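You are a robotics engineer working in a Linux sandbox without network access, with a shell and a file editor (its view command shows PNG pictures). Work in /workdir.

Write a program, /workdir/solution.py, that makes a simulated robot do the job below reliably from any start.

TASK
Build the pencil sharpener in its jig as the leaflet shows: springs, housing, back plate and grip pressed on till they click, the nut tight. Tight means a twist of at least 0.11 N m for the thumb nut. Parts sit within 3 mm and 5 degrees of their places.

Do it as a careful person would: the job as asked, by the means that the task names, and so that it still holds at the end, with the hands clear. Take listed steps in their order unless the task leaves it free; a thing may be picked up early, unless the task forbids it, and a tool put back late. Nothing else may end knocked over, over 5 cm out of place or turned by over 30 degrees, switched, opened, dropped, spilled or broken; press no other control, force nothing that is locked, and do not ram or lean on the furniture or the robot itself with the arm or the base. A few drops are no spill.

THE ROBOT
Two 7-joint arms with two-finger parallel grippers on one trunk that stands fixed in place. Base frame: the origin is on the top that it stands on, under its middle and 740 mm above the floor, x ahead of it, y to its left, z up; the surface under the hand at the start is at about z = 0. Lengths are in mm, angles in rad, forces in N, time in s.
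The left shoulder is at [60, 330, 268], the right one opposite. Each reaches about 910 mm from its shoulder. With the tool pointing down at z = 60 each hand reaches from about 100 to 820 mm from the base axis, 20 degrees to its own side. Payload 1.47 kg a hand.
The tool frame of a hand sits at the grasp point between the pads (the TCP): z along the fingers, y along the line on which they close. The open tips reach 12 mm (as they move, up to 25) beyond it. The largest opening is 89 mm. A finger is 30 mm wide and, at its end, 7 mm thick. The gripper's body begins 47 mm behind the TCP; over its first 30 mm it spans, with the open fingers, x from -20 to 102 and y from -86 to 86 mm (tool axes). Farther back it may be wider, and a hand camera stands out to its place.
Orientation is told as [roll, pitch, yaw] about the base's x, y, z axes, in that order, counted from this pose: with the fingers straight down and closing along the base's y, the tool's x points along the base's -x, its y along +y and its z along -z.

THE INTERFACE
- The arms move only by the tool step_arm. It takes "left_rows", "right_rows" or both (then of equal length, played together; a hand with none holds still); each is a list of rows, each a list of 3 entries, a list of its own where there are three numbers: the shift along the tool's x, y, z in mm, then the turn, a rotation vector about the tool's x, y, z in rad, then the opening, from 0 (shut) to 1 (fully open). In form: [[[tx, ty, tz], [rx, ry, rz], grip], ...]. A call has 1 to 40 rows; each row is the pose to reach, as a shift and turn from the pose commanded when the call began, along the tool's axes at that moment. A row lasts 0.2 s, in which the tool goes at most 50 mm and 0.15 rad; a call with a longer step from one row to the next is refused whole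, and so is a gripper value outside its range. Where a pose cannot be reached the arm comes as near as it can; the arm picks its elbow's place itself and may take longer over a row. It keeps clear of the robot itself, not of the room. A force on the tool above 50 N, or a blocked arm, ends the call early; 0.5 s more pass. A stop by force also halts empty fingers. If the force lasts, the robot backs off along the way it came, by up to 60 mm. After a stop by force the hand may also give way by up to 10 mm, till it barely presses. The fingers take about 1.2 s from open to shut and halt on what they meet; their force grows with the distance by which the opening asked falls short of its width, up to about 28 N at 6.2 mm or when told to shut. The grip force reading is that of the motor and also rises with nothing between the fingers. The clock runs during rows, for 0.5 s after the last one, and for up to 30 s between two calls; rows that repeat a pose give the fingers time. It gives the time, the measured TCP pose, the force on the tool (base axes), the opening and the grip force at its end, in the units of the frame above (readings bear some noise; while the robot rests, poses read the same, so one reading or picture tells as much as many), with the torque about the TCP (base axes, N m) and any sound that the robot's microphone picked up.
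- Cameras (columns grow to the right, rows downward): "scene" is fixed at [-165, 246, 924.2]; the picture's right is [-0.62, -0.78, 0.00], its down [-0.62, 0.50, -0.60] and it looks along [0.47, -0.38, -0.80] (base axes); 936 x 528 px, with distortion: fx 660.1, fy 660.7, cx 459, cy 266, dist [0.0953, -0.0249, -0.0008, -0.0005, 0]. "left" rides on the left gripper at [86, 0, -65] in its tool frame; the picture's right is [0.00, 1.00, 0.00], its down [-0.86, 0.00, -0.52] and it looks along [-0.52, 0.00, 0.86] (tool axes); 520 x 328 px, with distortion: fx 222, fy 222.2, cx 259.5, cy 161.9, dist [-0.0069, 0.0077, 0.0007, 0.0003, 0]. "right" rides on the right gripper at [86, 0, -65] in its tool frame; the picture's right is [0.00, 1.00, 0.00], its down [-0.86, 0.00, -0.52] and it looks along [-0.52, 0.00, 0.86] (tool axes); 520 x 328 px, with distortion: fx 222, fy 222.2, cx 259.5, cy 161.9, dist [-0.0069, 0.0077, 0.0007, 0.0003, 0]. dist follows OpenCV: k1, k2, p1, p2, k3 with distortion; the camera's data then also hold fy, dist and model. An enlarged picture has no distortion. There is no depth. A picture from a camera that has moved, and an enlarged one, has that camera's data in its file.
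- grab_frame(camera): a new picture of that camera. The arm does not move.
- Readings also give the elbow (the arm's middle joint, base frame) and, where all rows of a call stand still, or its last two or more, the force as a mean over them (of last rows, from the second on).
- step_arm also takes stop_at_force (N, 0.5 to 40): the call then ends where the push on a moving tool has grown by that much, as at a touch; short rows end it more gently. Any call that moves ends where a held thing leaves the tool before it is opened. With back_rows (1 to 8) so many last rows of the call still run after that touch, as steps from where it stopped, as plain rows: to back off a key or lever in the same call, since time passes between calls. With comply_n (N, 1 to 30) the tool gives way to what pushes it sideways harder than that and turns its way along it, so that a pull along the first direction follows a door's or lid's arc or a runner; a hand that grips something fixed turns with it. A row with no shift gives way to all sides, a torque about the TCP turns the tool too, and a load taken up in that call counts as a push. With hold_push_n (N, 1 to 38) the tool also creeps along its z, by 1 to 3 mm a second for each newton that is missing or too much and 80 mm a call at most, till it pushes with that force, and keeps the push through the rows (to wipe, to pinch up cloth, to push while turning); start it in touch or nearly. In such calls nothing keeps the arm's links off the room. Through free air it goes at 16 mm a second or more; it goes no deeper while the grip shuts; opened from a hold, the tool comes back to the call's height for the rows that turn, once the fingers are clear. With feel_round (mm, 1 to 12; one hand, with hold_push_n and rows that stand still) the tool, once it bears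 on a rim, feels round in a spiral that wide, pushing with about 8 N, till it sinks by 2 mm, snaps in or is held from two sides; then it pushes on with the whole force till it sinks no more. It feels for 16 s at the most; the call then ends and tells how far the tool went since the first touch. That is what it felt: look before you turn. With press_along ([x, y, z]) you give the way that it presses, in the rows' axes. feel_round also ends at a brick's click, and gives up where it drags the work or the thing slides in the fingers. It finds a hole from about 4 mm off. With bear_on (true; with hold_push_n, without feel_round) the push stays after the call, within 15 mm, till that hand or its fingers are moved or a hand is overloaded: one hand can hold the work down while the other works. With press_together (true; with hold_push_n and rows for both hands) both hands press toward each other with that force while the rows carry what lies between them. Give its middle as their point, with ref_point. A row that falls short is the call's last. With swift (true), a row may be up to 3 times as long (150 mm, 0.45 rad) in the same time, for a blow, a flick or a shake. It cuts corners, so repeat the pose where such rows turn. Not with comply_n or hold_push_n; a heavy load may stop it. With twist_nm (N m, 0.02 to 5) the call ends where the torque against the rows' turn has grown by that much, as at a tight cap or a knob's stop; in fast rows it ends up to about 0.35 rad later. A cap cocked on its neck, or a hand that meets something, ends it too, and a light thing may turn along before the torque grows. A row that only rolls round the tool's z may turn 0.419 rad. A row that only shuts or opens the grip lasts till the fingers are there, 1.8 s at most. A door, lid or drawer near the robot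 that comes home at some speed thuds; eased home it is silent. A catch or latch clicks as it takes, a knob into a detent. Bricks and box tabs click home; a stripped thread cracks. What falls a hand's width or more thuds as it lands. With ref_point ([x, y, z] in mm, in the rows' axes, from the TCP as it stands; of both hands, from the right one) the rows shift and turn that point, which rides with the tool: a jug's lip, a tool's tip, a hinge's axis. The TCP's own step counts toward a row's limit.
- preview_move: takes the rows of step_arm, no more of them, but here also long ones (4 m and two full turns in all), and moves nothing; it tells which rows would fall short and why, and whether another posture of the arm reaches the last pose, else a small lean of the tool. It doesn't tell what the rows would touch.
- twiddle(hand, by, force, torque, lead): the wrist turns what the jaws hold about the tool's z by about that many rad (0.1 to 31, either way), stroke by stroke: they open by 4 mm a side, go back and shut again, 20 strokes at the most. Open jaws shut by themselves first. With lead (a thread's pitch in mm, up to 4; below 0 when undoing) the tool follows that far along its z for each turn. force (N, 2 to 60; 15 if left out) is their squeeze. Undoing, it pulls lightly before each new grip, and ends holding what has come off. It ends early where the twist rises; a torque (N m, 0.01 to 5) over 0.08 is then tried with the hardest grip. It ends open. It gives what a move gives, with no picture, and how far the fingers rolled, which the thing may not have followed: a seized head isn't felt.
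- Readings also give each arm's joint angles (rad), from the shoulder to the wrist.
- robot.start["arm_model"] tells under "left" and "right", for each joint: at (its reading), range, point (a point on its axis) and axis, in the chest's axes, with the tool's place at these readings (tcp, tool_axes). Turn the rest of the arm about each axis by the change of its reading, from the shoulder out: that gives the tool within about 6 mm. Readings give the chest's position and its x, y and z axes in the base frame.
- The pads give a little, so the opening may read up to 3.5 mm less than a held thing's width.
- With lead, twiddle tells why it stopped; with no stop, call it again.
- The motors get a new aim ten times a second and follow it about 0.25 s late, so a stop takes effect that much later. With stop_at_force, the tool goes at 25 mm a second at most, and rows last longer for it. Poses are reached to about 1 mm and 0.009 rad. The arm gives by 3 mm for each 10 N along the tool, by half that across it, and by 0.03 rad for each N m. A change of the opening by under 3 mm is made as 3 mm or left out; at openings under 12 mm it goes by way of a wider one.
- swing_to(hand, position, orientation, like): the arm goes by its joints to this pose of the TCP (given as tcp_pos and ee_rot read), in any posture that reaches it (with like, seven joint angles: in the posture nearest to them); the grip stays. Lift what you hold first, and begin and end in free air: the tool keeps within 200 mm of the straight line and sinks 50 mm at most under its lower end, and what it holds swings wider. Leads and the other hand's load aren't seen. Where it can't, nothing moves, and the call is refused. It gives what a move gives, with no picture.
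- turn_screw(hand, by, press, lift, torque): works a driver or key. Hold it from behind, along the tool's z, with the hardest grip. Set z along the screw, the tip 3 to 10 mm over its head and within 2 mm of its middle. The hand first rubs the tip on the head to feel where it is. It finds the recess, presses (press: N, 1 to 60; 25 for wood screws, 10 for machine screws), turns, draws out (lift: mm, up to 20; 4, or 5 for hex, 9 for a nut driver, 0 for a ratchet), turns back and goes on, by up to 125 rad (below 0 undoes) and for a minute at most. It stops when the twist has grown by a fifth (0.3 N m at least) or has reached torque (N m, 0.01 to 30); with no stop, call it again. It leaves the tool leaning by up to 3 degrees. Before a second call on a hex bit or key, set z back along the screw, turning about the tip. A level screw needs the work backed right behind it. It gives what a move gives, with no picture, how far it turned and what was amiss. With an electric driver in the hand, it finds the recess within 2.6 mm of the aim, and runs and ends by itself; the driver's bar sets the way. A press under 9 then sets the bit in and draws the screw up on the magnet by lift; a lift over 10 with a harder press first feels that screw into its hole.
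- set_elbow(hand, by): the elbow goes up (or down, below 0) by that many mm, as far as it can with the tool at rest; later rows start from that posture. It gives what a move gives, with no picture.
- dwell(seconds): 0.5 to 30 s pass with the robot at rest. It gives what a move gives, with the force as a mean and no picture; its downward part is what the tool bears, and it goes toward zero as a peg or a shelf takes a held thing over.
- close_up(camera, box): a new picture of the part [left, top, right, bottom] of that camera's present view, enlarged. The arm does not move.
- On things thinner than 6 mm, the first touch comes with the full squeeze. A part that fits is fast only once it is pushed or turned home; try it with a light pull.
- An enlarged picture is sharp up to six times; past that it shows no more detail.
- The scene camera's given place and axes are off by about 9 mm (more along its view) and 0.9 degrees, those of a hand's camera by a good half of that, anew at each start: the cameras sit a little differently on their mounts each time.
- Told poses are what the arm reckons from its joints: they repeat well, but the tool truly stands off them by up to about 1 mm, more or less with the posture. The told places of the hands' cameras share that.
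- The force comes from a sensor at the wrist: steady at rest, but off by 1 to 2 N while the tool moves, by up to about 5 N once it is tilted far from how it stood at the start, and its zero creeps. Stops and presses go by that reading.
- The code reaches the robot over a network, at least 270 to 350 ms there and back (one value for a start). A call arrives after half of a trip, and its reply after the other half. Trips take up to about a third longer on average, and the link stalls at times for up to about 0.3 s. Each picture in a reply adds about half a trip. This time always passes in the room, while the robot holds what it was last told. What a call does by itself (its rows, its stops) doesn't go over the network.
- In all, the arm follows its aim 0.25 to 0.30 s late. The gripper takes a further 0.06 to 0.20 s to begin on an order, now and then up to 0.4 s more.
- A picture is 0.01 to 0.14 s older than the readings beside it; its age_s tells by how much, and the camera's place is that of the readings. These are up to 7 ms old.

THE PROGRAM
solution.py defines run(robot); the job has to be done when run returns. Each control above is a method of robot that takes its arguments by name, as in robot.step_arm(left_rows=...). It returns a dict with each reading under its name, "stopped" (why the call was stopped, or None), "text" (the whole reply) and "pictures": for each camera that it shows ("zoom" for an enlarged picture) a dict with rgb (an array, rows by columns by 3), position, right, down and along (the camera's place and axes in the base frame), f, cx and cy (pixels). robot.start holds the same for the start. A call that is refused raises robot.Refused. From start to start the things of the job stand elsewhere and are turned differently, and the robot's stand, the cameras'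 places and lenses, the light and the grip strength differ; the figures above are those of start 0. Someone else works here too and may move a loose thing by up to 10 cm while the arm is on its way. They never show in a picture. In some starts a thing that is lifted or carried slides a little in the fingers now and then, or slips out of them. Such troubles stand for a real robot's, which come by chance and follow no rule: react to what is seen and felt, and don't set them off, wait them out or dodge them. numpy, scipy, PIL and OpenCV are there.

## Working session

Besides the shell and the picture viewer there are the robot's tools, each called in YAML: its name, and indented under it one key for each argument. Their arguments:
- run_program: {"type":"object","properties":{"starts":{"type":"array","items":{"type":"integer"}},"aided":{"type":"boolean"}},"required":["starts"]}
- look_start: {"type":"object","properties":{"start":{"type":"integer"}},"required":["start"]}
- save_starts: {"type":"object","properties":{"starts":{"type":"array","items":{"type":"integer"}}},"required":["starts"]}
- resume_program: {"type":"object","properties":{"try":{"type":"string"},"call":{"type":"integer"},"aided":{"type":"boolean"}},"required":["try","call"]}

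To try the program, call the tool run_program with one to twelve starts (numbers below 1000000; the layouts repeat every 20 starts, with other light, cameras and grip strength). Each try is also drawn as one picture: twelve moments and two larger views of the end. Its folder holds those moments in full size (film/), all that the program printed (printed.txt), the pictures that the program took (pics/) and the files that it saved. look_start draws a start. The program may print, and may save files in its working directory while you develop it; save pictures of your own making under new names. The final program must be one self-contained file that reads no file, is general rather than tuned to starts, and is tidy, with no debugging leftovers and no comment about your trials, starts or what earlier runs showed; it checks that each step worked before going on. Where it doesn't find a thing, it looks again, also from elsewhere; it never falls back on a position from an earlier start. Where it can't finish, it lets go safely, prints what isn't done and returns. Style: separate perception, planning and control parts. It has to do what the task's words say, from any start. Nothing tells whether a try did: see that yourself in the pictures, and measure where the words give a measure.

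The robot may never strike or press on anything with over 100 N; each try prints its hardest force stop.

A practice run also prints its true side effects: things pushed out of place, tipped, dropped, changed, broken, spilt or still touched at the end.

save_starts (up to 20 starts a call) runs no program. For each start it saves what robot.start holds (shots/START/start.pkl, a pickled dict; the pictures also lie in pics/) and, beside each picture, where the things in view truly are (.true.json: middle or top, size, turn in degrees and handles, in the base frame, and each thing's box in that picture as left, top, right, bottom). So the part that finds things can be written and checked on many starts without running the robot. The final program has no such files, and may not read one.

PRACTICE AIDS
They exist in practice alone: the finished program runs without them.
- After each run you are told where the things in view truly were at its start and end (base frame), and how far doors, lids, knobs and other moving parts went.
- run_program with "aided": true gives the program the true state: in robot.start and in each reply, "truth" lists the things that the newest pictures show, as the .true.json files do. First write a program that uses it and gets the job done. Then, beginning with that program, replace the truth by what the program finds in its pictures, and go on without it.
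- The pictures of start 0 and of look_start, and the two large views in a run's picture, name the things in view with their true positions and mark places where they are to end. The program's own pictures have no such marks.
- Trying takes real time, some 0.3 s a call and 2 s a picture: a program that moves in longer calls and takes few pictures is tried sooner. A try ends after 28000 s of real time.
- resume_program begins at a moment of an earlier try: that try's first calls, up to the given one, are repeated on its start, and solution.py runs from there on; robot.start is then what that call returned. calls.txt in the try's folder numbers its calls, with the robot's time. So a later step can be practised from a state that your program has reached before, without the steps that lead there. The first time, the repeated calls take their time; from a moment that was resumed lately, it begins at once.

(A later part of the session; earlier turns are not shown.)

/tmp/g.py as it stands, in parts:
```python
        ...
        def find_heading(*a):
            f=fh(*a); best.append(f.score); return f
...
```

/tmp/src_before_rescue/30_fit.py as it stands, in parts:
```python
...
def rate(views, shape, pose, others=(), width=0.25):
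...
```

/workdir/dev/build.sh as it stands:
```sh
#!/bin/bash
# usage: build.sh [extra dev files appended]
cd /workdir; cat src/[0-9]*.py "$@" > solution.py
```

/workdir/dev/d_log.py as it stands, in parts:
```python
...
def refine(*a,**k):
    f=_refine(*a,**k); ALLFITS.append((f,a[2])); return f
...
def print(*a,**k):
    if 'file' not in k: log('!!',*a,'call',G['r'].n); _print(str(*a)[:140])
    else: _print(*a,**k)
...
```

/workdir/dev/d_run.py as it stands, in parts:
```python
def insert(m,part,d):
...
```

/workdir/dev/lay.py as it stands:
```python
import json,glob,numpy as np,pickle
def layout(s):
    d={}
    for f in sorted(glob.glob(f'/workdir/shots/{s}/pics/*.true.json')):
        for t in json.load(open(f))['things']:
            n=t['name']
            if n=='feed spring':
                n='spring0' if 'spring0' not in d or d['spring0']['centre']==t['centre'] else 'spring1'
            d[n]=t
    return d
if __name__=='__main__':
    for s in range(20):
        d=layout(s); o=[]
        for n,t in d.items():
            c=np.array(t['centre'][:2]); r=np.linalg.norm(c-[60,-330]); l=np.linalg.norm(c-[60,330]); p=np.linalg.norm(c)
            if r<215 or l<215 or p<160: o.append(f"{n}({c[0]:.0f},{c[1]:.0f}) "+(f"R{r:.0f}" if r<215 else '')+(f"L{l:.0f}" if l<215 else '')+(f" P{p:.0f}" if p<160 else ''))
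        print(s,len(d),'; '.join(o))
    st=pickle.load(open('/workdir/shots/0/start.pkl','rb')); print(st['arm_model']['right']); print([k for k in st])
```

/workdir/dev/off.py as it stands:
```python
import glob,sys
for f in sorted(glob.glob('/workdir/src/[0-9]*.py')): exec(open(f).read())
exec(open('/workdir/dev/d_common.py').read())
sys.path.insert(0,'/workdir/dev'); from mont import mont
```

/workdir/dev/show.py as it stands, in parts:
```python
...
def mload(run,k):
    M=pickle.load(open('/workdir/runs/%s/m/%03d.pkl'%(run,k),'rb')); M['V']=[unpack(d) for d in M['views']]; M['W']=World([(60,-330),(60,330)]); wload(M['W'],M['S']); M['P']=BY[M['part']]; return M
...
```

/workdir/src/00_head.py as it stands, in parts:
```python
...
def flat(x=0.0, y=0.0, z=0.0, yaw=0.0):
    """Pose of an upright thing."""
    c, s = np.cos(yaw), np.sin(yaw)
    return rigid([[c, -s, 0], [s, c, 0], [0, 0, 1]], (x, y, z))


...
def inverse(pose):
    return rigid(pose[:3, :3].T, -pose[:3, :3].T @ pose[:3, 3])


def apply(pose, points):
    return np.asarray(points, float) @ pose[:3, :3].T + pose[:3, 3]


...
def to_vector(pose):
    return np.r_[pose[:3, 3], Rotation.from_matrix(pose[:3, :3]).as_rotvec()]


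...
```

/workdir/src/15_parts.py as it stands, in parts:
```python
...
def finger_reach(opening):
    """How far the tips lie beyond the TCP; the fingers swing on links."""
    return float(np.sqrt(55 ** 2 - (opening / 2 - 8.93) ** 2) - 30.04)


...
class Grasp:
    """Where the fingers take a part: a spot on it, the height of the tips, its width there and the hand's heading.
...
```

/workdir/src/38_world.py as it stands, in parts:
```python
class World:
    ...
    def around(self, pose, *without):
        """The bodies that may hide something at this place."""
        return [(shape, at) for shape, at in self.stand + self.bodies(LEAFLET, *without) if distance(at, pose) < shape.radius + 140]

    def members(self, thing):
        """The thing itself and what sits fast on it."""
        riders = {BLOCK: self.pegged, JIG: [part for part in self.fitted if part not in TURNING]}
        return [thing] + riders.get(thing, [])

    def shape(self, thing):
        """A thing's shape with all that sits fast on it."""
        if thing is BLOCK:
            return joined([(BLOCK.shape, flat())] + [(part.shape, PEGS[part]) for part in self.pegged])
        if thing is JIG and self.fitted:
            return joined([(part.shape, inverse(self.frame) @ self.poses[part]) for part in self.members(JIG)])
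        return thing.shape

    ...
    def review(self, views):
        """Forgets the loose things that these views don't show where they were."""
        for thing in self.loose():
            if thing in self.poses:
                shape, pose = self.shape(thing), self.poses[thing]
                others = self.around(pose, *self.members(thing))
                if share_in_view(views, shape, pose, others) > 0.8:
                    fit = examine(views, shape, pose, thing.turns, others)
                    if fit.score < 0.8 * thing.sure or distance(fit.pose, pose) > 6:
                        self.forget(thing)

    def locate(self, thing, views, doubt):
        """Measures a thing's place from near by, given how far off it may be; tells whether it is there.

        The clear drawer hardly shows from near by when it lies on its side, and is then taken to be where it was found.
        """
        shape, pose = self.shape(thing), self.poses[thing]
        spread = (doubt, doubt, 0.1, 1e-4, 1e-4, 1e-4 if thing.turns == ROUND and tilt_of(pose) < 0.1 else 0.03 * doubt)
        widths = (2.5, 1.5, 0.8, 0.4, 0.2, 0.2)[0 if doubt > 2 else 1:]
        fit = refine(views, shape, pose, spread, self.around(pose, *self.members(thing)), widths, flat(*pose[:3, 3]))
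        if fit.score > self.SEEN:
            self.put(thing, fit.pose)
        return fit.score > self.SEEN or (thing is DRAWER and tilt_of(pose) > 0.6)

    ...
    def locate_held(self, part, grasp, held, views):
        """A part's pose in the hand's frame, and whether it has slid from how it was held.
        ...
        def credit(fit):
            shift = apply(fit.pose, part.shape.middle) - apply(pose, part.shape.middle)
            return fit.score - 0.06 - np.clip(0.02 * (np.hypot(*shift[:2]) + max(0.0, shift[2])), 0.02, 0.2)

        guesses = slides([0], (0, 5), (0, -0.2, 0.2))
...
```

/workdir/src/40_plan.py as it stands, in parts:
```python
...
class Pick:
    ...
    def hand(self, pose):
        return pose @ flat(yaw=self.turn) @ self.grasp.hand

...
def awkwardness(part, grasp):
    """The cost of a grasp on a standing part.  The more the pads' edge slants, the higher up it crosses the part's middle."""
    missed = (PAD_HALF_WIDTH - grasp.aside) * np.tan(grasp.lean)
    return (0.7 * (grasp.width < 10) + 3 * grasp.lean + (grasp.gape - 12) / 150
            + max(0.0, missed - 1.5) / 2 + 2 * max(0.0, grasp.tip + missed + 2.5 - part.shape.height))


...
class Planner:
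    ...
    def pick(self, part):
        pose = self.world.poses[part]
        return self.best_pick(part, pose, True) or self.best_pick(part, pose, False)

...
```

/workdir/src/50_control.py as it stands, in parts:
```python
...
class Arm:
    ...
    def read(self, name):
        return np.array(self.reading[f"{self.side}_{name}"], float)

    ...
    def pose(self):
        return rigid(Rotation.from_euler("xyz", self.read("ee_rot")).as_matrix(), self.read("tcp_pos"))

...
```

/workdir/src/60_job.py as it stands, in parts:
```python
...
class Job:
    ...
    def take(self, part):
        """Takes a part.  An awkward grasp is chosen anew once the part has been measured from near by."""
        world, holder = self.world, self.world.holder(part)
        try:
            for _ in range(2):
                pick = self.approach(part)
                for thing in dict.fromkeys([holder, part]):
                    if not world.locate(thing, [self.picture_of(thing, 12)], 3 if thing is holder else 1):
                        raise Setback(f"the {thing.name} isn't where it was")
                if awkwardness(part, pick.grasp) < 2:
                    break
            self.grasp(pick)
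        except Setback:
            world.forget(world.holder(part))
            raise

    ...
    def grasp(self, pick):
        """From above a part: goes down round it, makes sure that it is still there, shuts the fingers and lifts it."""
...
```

```bash
cd /workdir; awk '/== fit the ring/,/has slid/' runs/049_start142/log.txt | cut -c1-190; python dev/show.py 049_start142 105 106 107 108 2>&1 | tail -3 | cut -c1-200
```

```text
== fit the ring gear call 361 t 557.9 real 809 cpu 54 pics 110
   approach right FETCH [175.99  -0.48  59.15  -0.02   0.15] w42 aside8 lean0.15 c0.5 t569.2
  098 locate ring gear 0.40 [-0.1 -0.7 -0.3|-0.000 -0.000 0.061] True truth[-0.1  0.3 -0.1] yaw -48.0 tilt 0
  099 locate ring gear 0.37 [-0.2 0.4 -0.3|-0.000 -0.000 0.013] True truth[0.3 0.  0.2] yaw -48.0 tilt 0
  100 locate_held ring gear 0.39 (firm 0.39 loose 0.36) [0.3 0.4 -0.7|-0.003 0.005 0.010]  truth[ 0.4 -0.1  0.3] yaw -48.0 tilt 0
  101 locate_held ring gear 0.32 (firm 0.32 loose 0.32) [0.3 0.4 -0.8|-0.003 0.006 0.011]  truth[ 1.   0.7 -0.1] yaw -48.0 tilt 0
   grasp w 41.2 now 41.2 F[0.5 0.1 0.1]
  102 locate_held ring gear 0.32 (firm 0.32 loose 0.33) [0.3 0.4 -0.8|-0.003 0.007 0.011]  truth[ 0.   0.7 -0.1] yaw -48.0 tilt 0
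   # 382 step_arm touch  [214.6, -514.8, 27.4] t 597.6
   set_down [241.15  -0.87  62.4    2.01   0.16]
   approach right fit [239.61  -0.86  57.02  -1.13  -0.  ] w42 aside0.0 lean0.0 c0.3 t610.4
  103 locate ring gear 0.33 [0.7 -0.2 -0.3|0.000 0.000 -0.020] True truth[ 0.5 -0.2 -0.1] yaw 42.0 tilt 0
  104 locate ring gear 0.36 [-0.1 -0.1 -0.3|0.000 0.000 0.024] True truth[ 0.4 -0.1  0.2] yaw 42.0 tilt 0
  105 locate_held ring gear 0.36 (firm 0.36 loose 0.36) [0.5 0.2 -0.6|-0.000 0.004 0.022]  truth[-0.3  0.4  0.5] yaw 42.0 tilt 0
  106 locate_held ring gear 0.31 (firm 0.31 loose 0.32) [0.5 0.2 -0.7|-0.001 0.004 0.023]  truth[-0.2  0.3 -0.3] yaw 42.0 tilt 0
   grasp w 41.2 now 41.2 F[0.3 0.2 0. ]
  107 locate_held ring gear 0.33 (firm 0.33 loose 0.27) [0.5 0.2 -0.7|-0.000 0.004 0.022]  truth[0.7 0.6 0.2] yaw 111.0 tilt 0
  108 locate_held ring gear 0.53 (firm 0.37 loose 0.53) SLID [15.7 1.4 -45.7|0.021 0.929 -0.001]  truth[-0.5  2.7 36.4] yaw 111.0 tilt 0
  109 locate_held ring gear 0.57 (firm 0.39 loose 0.57) SLID [15.5 0.8 -45.3|0.029 0.923 -0.019]  truth[-0.7  2.6 36.1] yaw 111.0 tilt 0
!! Setback in 'fit the ring gear': the ring gear has slid in the fingers. call 404
```

View /workdir/pics/o.png

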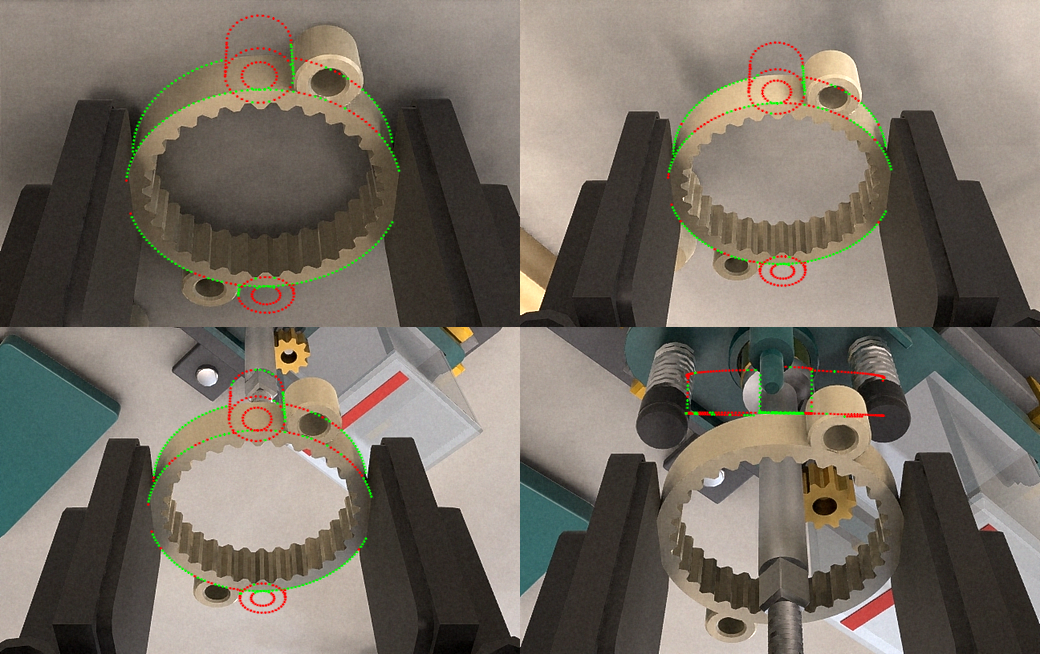

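```bash
cd /workdir; grep -n "seek ring" runs/049_start142/log.txt | head -3; grep -h "seek ring" runs/04[59]_start*/log.txt | awk '{print $4}' | tr '\n' ' '; echo; grep -h "locate ring" runs/04[59]_start*/log.txt | awk '{print $5}' | tr '\n' ' '; echo; cat src/30_fit.py; sed -n 60,200p src/35_search.py
```

```text
12:   seek ring gear 0.59 [ 216.   -410.63]
217:   seek ring gear 0.77 [223.34 -62.93]
0.78 0.75 0.80 0.08 0.72 0.21 0.54 0.54 0.40 0.78 0.78 0.79 0.79 0.79 0.80 0.73 0.77 0.07 0.13 0.81 0.78 0.81 0.80 0.80 0.80 0.80 0.69 0.71 0.80 0.80 0.79 0.79 0.55 0.79 0.77 0.17 0.81 0.59 0.77 0.78 0.08 0.76 0.80 0.75 0.73 0.77 
0.66 0.70 0.61 0.64 0.61 0.64 0.59 0.66 0.65 0.05 0.65 0.64 0.68 0.64 0.70 0.66 0.66 0.62 0.67 0.66 0.63 0.62 0.66 0.62 0.63 0.65 0.67 0.65 0.60 0.63 0.67 0.61 0.65 0.61 0.68 0.68 0.61 0.58 0.64 0.61 0.65 0.69 0.68 0.65 0.65 0.66 0.69 0.63 0.37 0.39 0.68 0.69 0.64 0.66 0.60 0.66 0.62 0.40 0.37 0.33 0.36 0.11 0.69 0.64 0.67 0.61 0.65 0.62 0.64 0.66 0.65 0.63 0.68 0.65 0.65 0.59 0.61 0.55 0.62 0.61 0.66 0.62 
@dataclass
class Fit:
    """A pose found in pictures, and the share of its edges that the pictures bear out."""
    pose: np.ndarray
    score: float


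def best_of(fits):
    return max(fits, key=lambda fit: fit.score, default=Fit(flat(), 0.0))


def sensitivities(trace, pivot):
    """How far each edge point moves across its edge, in pixels, for small shifts and turns about the pivot."""
    arms = trace.points - pivot[:3, 3]
    moves = [np.broadcast_to(axis, arms.shape) for axis in pivot[:3, :3].T]
    moves += [np.cross(axis, arms) for axis in pivot[:3, :3].T]
    return np.stack([trace.displacement(trace.points + 1e-4 * move) / 1e-4 for move in moves], 1)


def traces_of(views, shape, pose, others, width):
    traces = []
    for view in views:
        scale = view.focal / np.linalg.norm(pose[:3, 3] - view.pose[:3, 3])
        trace = EdgeTrace(view, shape, pose, others, 2.5 * width, 1.0 if width * scale < 5 else 2.0)
        if len(trace.index):
            traces.append(trace)
    return traces


def settle(traces, jacobians, width, spread, offset):
    """The step in the unknowns that lays the edge points on the pictures' edges, given their prior spread."""
    step = np.zeros(len(spread))
    for _ in range(8):
        matrix, pull = np.diag(spread ** -2.0), -(offset + step) / spread ** 2
        for trace, jacobian in zip(traces, jacobians):
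            pixels = max(0.8, width * trace.scale)
            miss, sure, _ = trace.match(jacobian @ step, pixels)
            weight = sure * trace.weights / (3 * pixels ** 2)
            matrix += jacobian.T @ (jacobian * weight[:, None])
            pull += jacobian.T @ (weight * miss)
        step += np.linalg.solve(matrix, pull)
    return step


def rate(views, shape, pose, others=(), width=0.25):
    traces = traces_of(views, shape, pose, others, width)
    if not traces:
        return Fit(pose, 0.0)
    found = np.concatenate([t.match(np.zeros(len(t.index)), max(1.0, width * t.scale))[2] for t in traces])
    weights = np.concatenate([t.weights for t in traces])
    return Fit(pose, float(found @ weights / (weights.sum() + 3)))


def likeliest(views, shape, poses, others, count):
    """The poses, of many rough ones, that the views bear out best."""
    return sorted(poses, key=lambda pose: -rate(views, shape, pose, others, 1.5).score)[:count]


def refine(views, shape, pose, spread, others=(), widths=(1.5, 0.8, 0.4, 0.2, 0.2), pivot=None, width=0.25):
    """Fits a shape's pose; spread is the uncertainty of the given pose along and about the pivot's axes."""
    pivot = pose if pivot is None else pivot
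    spread, rest = np.array(spread, float), inverse(pivot) @ pose
    offset = np.zeros(6)
    for stage in widths:
        frame = pivot @ from_vector(offset)
        traces = traces_of(views, shape, frame @ rest, others, stage)
        step = settle(traces, [sensitivities(trace, frame) for trace in traces], stage, spread, offset)
        offset = to_vector(from_vector(offset) @ from_vector(step))
    return rate(views, shape, pivot @ from_vector(offset) @ rest, others, width)


                found.append((score, centre, yaw, centre - turn @ middle))
        best = []
        for score, centre, yaw, origin in sorted(found, key=lambda match: -match[0]):
            if all(np.linalg.norm(centre - c) > radius / 2 or abs(wrap(yaw - a, period or 1)) > 0.6 for _, c, a, _ in best):
                best.append((score, centre, yaw, origin))
                if len(best) == count:
                    break
        return [(score, *origin, yaw) for score, _, yaw, origin in best]


def main_face(shape):
    """The height at which the shape has the most level edges, and those edges."""
    points, tangents, _, radius, weights = shape.edges
    heights = np.where(np.abs(tangents[:, 2]) < 0.01, points[:, 2] + radius, np.inf)
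    levels = np.unique(heights[np.isfinite(heights)].round())[::-1]
    z = max(levels, key=lambda level: weights[np.abs(heights - level) < 1.6].sum())
    near = np.abs(heights - z) < 1.6
    return float(np.mean(heights[near])), points[near, :2], tangents[near, :2], weights[near]


def best_views(views, shape, pose, count):
    """The views that show most of a thing, and largest."""
    points = apply(pose, shape.edges[0][::7])

    def worth(view):
        pixels = view.project(points)
        column, row = pixels[view.contains(pixels)].astype(int).T
        return (view.clear[row, column].sum() / len(points)) ** 2 * view.focal / np.linalg.norm(pose[:3, 3] - view.pose[:3, 3])

    worths = np.array([worth(view) for view in views])
    return [views[i] for i in np.argsort(-worths)[:count] if worths[i] > 0.05]


def share_in_view(views, shape, pose, others):
    points = apply(pose, shape.edges[0][::5] + (0, 0, 0.5))
    seen = [(view.sample(view.clear, points) > 0.5) & ~hidden(points, view.pose[:3, 3], others)
            for view in best_views(views, shape, pose, 3)]
    return float(np.any(seen, 0).mean()) if seen else 0.0


def colour_match(views, shape, pose, others):
    """The share of its upper side that shows the right tint beside the grey table, for the worst of a shape's colours.

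    Of a thing that lies on its side, the whole length counts, and a mere coat of paint doesn't.
    """
    matches, bodies, lying = {}, [(shape, pose), *others], 0.7 < tilt_of(pose) < 2.4
    rings = [at_height(circle(*pose[:2, 3], shape.radius + gap), 1.0) for gap in (8, 40, 80)]
    for view in views:
        table = next((tints for tints in (view.tints(ring, bodies) for ring in rings) if len(tints) > 3), None)
        for prism in shape.prisms:
            if prism.colour in TINTS and table is not None and prism.high - prism.low > lying:
                depths = [0] if tilt_of(pose) < 0.7 else np.linspace(0, prism.high - prism.low, 8)
                points = np.vstack([prism.face(2 * shape.spacing) - (0, 0, depth) for depth in depths])
                tints = view.tints(apply(pose, points) + (0, 0, 0.5), bodies) - np.median(table, 0)
                low, high = TINTS[prism.colour]
                matches.setdefault(prism.colour, []).extend(((tints > low) & (tints < high)).all(1))
    return min([float(np.mean(found)) for found in matches.values() if len(found) > 5], default=1.0)


def examine(views, shape, pose, turns, others, slack=0.0):
    """Fits a thing that may be at about this pose, with slack also higher or aslant; the score is for edges and colours."""
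    views, slant = best_views(views, shape, pose, 3), 1e-4 + 0.05 * slack
    spread = (4, 4, 0.05 + slack, slant, slant, 1e-4 if turns == ROUND and tilt_of(pose) < 0.1 else 0.06)
    fit = refine(views, shape, pose, spread, others, (2.5, 1.5, 0.8, 0.6)[slack > 0:], flat(*apply(pose, shape.middle)), 0.6)
    return replace(fit, score=fit.score * min(1.0, 0.3 + 1.4 * colour_match(views, shape, fit.pose, others)))


def search(views, shape, turns, low, high, others):
    """The best fit for a thing that stands in full view on the table, within a rectangle and apart from the others."""
    face, points, tangents, weights = main_face(shape)
    edges = EdgeMap(views, low, high, TABLE_HEIGHT + face, others)
    matches = edges.matches(points, tangents, weights, 0.0 if turns == ROUND else 2 * np.pi / turns, 6)
    fits = [examine(views, shape, flat(x, y, TABLE_HEIGHT, yaw), turns, others)
            for score, x, y, yaw in matches if score > 0.6 * matches[0][0]]
    best = best_of(fit for fit in fits if share_in_view(views, shape, fit.pose, others) > 0.8)
    if turns == 1 and best.score > 0.2:
        best = best_of([best, *(examine(views, shape, pose, turns, others) for pose in look_alikes(shape, best.pose, turns))])
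    return best


def look_alikes(shape, pose, turns):
    """The other poses in which a thing shows much the same outline: turned by quarters, and a round or fallen one end for end."""
    middle = flat(*(shape.prisms[0].corner_min + shape.prisms[0].corner_max) / 2, shape.height / 2)
    flips = (0, np.pi) if turns == ROUND or tilt_of(pose) > 0.6 else (0,)
    quarters = range(1 if turns == ROUND else 4)
    return [pose @ middle @ leaning(flip) @ flat(yaw=quarter * np.pi / 2) @ inverse(middle) for flip in flips for quarter in quarters][1:]


def find_heading(views, shape, pose, spread, others):
    """The best fit for a thing that stands at this pose, but may be turned any way."""
    guesses = likeliest(views, shape, [pose @ flat(yaw=yaw) for yaw in np.arange(0, 2 * np.pi, 0.1)], others, 4)
    return best_of(refine(views, shape, guess, spread, others) for guess in guesses)


def rough_shifts(views, pose):
    """The shifts of the jig (x, y) and of the camera on its mount (x, y, z) that explain where each view shows the jig's plate."""
    face, points, tangents, weights = main_face(JIG.shape)
    place, turn = pose[:2, 3], pose[:2, :2].T
    rows, misses = [np.eye(5) / 5], [np.zeros(5)]
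    for view in views:
        edges = EdgeMap([view], place - 150, place + 150, pose[2, 3] + face)
        seen = np.array(edges.matches(points @ turn, tangents @ turn, weights, 0.0, 1)[0][1:3])
        sight = pose[:3, 3] - view.pose[:3, 3]
        if np.linalg.norm(seen - place) < 60:
            rows.append(np.c_[turn.T, np.c_[-np.eye(2), sight[:2] / sight[2]] @ view.pose[:3, :3]])
            misses.append(seen - place)
    return np.linalg.lstsq(np.vstack(rows), np.concatenate(misses), rcond=None)[0]


def calibrate(views, shape, pose, others, mount):
    """Fits the camera's mount, together with the pose of the jig, which it has seen with the hand at several headings."""
    spread = np.array([10, 10, 0.05, 0.002, 0.002, 0.1, 7, 7, 7, 0.01, 0.01, 0.01])
    offset = np.zeros(12)
    offset[[0, 1, 6, 7, 8]] = rough_shifts(views, pose)
    for width in (4, 3, 2, 1.2, 0.7, 0.4, 0.25, 0.2, 0.2, None):
        frame = pose @ from_vector(offset[:6])
        for view in views:
            view.pose = view.hand @ mount @ from_vector(offset[6:])
        if width:
            traces = traces_of(views, shape, frame, others, width)
            jacobians = [np.c_[sensitivities(t, frame), -sensitivities(t, t.view.pose)] for t in traces]
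            offset += settle(traces, jacobians, width, spread, offset)
    return rate(views, shape, frame, others), mount @ from_vector(offset[6:])


def find_leaflet(view, jig):
    """The leaflet is the bright board beyond the jig."""
    light = cv2.morphologyEx(view.channels[..., 0], cv2.MORPH_CLOSE, np.ones((9, 9)))
    picture = cv2.merge([np.log(cv2.GaussianBlur(light, (0, 0), 1.5) + 10), view.clear])
    points, _, outward = (column[::3] for column in LEAFLET.shape.edges[:3])
    places = at_height(grid((120, -300), (460, 300), 8), 0)
    best = Fit(jig, 0.0)
    for yaw in np.arange(-0.7, 0.71, 0.03):
        inner, outer = (view.sample(picture, apply(jig, places[:, None] + apply(flat(yaw=yaw), points + reach * outward)))
                        for reach in (-8, 8))
        seen = inner[..., 1] * outer[..., 1]
        scores = ((inner[..., 0] - outer[..., 0]).clip(-0.2, 0.2) * seen).sum(1) / (0.2 * seen.sum(1) + 4)
        best = best_of([best, Fit(jig @ flat(*places[scores.argmax()], yaw), float(scores.max()))])
    return replace(best, pose=refine([view], LEAFLET.shape, best.pose, (5, 5, 0.1, 1e-4, 1e-4, 0.02), widths=(4, 2.5)).pose)
```

```bash
cd /workdir; cat > /tmp/p.py <<'E'
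import sys; sys.path.insert(0,'dev'); from rep import rep
rep('38_world.py',
'''        The clear drawer hardly shows from near by when it lies on its side, and is then taken to be where it was found.
''','''        The ring gear's heading is easily mistaken from afar.  The clear drawer hardly shows from near by when it lies
        on its side, and is then taken to be where it was found.
''',
'''        fit = refine(views, shape, pose, spread, self.around(pose, *self.members(thing)), widths, flat(*pose[:3, 3]))
''','''        others = self.around(pose, *self.members(thing))
        fit = refine(views, shape, pose, spread, others, widths, flat(*pose[:3, 3]))
        if thing is RING and fit.score < thing.sure:
            turned_round = find_heading(views, shape, fit.pose, (1, 1, 0.1, 1e-4, 1e-4, 0.1), others)
            fit = turned_round if turned_round.score > fit.score + 0.1 else fit
''',
'''            return fit.score - 0.06 - np.clip(0.02 * (np.hypot(*shift[:2]) + max(0.0, shift[2])), 0.02, 0.2)
''','''            below_pads = apply(inverse(hand) @ fit.pose, part.shape.corners)[:, 2].max() < -finger_reach(grasp.width) - 3
            return fit.score - below_pads - 0.06 - np.clip(0.02 * (np.hypot(*shift[:2]) + max(0.0, shift[2])), 0.02, 0.2)
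''')
rep('60_job.py',
'''        """Takes a part.  An awkward grasp is chosen anew once the part has been measured from near by."""''',
'''        """Takes a part.  The grasp is chosen anew if it is awkward, or if the part, seen from near by, needs another heading."""''',
'''                if awkwardness(part, pick.grasp) < 2:
''','''                if awkwardness(part, pick.grasp) < 2 and pick.hand(world.poses[part])[:3, 1] @ pick.arm.aim[:3, 1] > 0.98:
''')
E
python /tmp/p.py; dev/build.sh; cat > /tmp/c.py <<'E'
exec(open('/workdir/dev/show.py').read().split("if __name__")[0])
import time
for run,k in (('049_start142',98),('049_start142',103),('049_start142',111),('049_start140',94)):
    M=mload(run,k); W=M['W']; t=time.time(); p0=W.poses[RING]; r=W.locate(RING,M['V'],3)
    print(k,r,np.round(to_vector(inverse(p0)@W.poses[RING]),2),round(rate(M['V'],RING.shape,W.poses[RING]).score,2),round(time.time()-t,1))
M=mload('049_start142',108); W=M['W']; f,s=W.locate_held(RING,Grasp(**M['grasp']),M['held'],M['V']); print(f.score,s,to_vector(f.pose))
E
python /tmp/c.py 2>&1 | tail | cut -c1-200
```

```text
98 True [-0.14 -0.79 -0.44 -0.   -0.   -0.35] 0.66 0.4
103 True [ 0.58 -0.1  -0.52  0.    0.   -0.42] 0.67 0.4
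111 False [0. 0. 0. 0. 0. 0.] 0.03 0.5
94 True [-0.07  0.7  -0.16  0.    0.    0.  ] 0.68 0.0
0.3748552045798579 False [  0.384   0.078 -26.257  -0.008   0.002  -2.345]
```

```bash
cd /workdir; cat > dev/cfg.py <<'E'

SEED=5; MODES={SPINDLE:'B---',DRAWER:'B---'}; RMODES='-----B'; FMODES='-------B'; CAP=3700
E
dev/build.sh dev/d_log.py dev/cfg.py dev/e4.py; python -c "import solution" && timeout 200 python dev/fake.py 0 2>&1 | cut -c1-300 | tail -3
```

```text
0 calls 395 t 869 cpu 9 | cal6 | collar:FETCH r r173 t0.3 l0.15/8 w18 c1.3 | thumb nut:FETCH r r163 t0.0 l0.15/8 w24 c0.4
```

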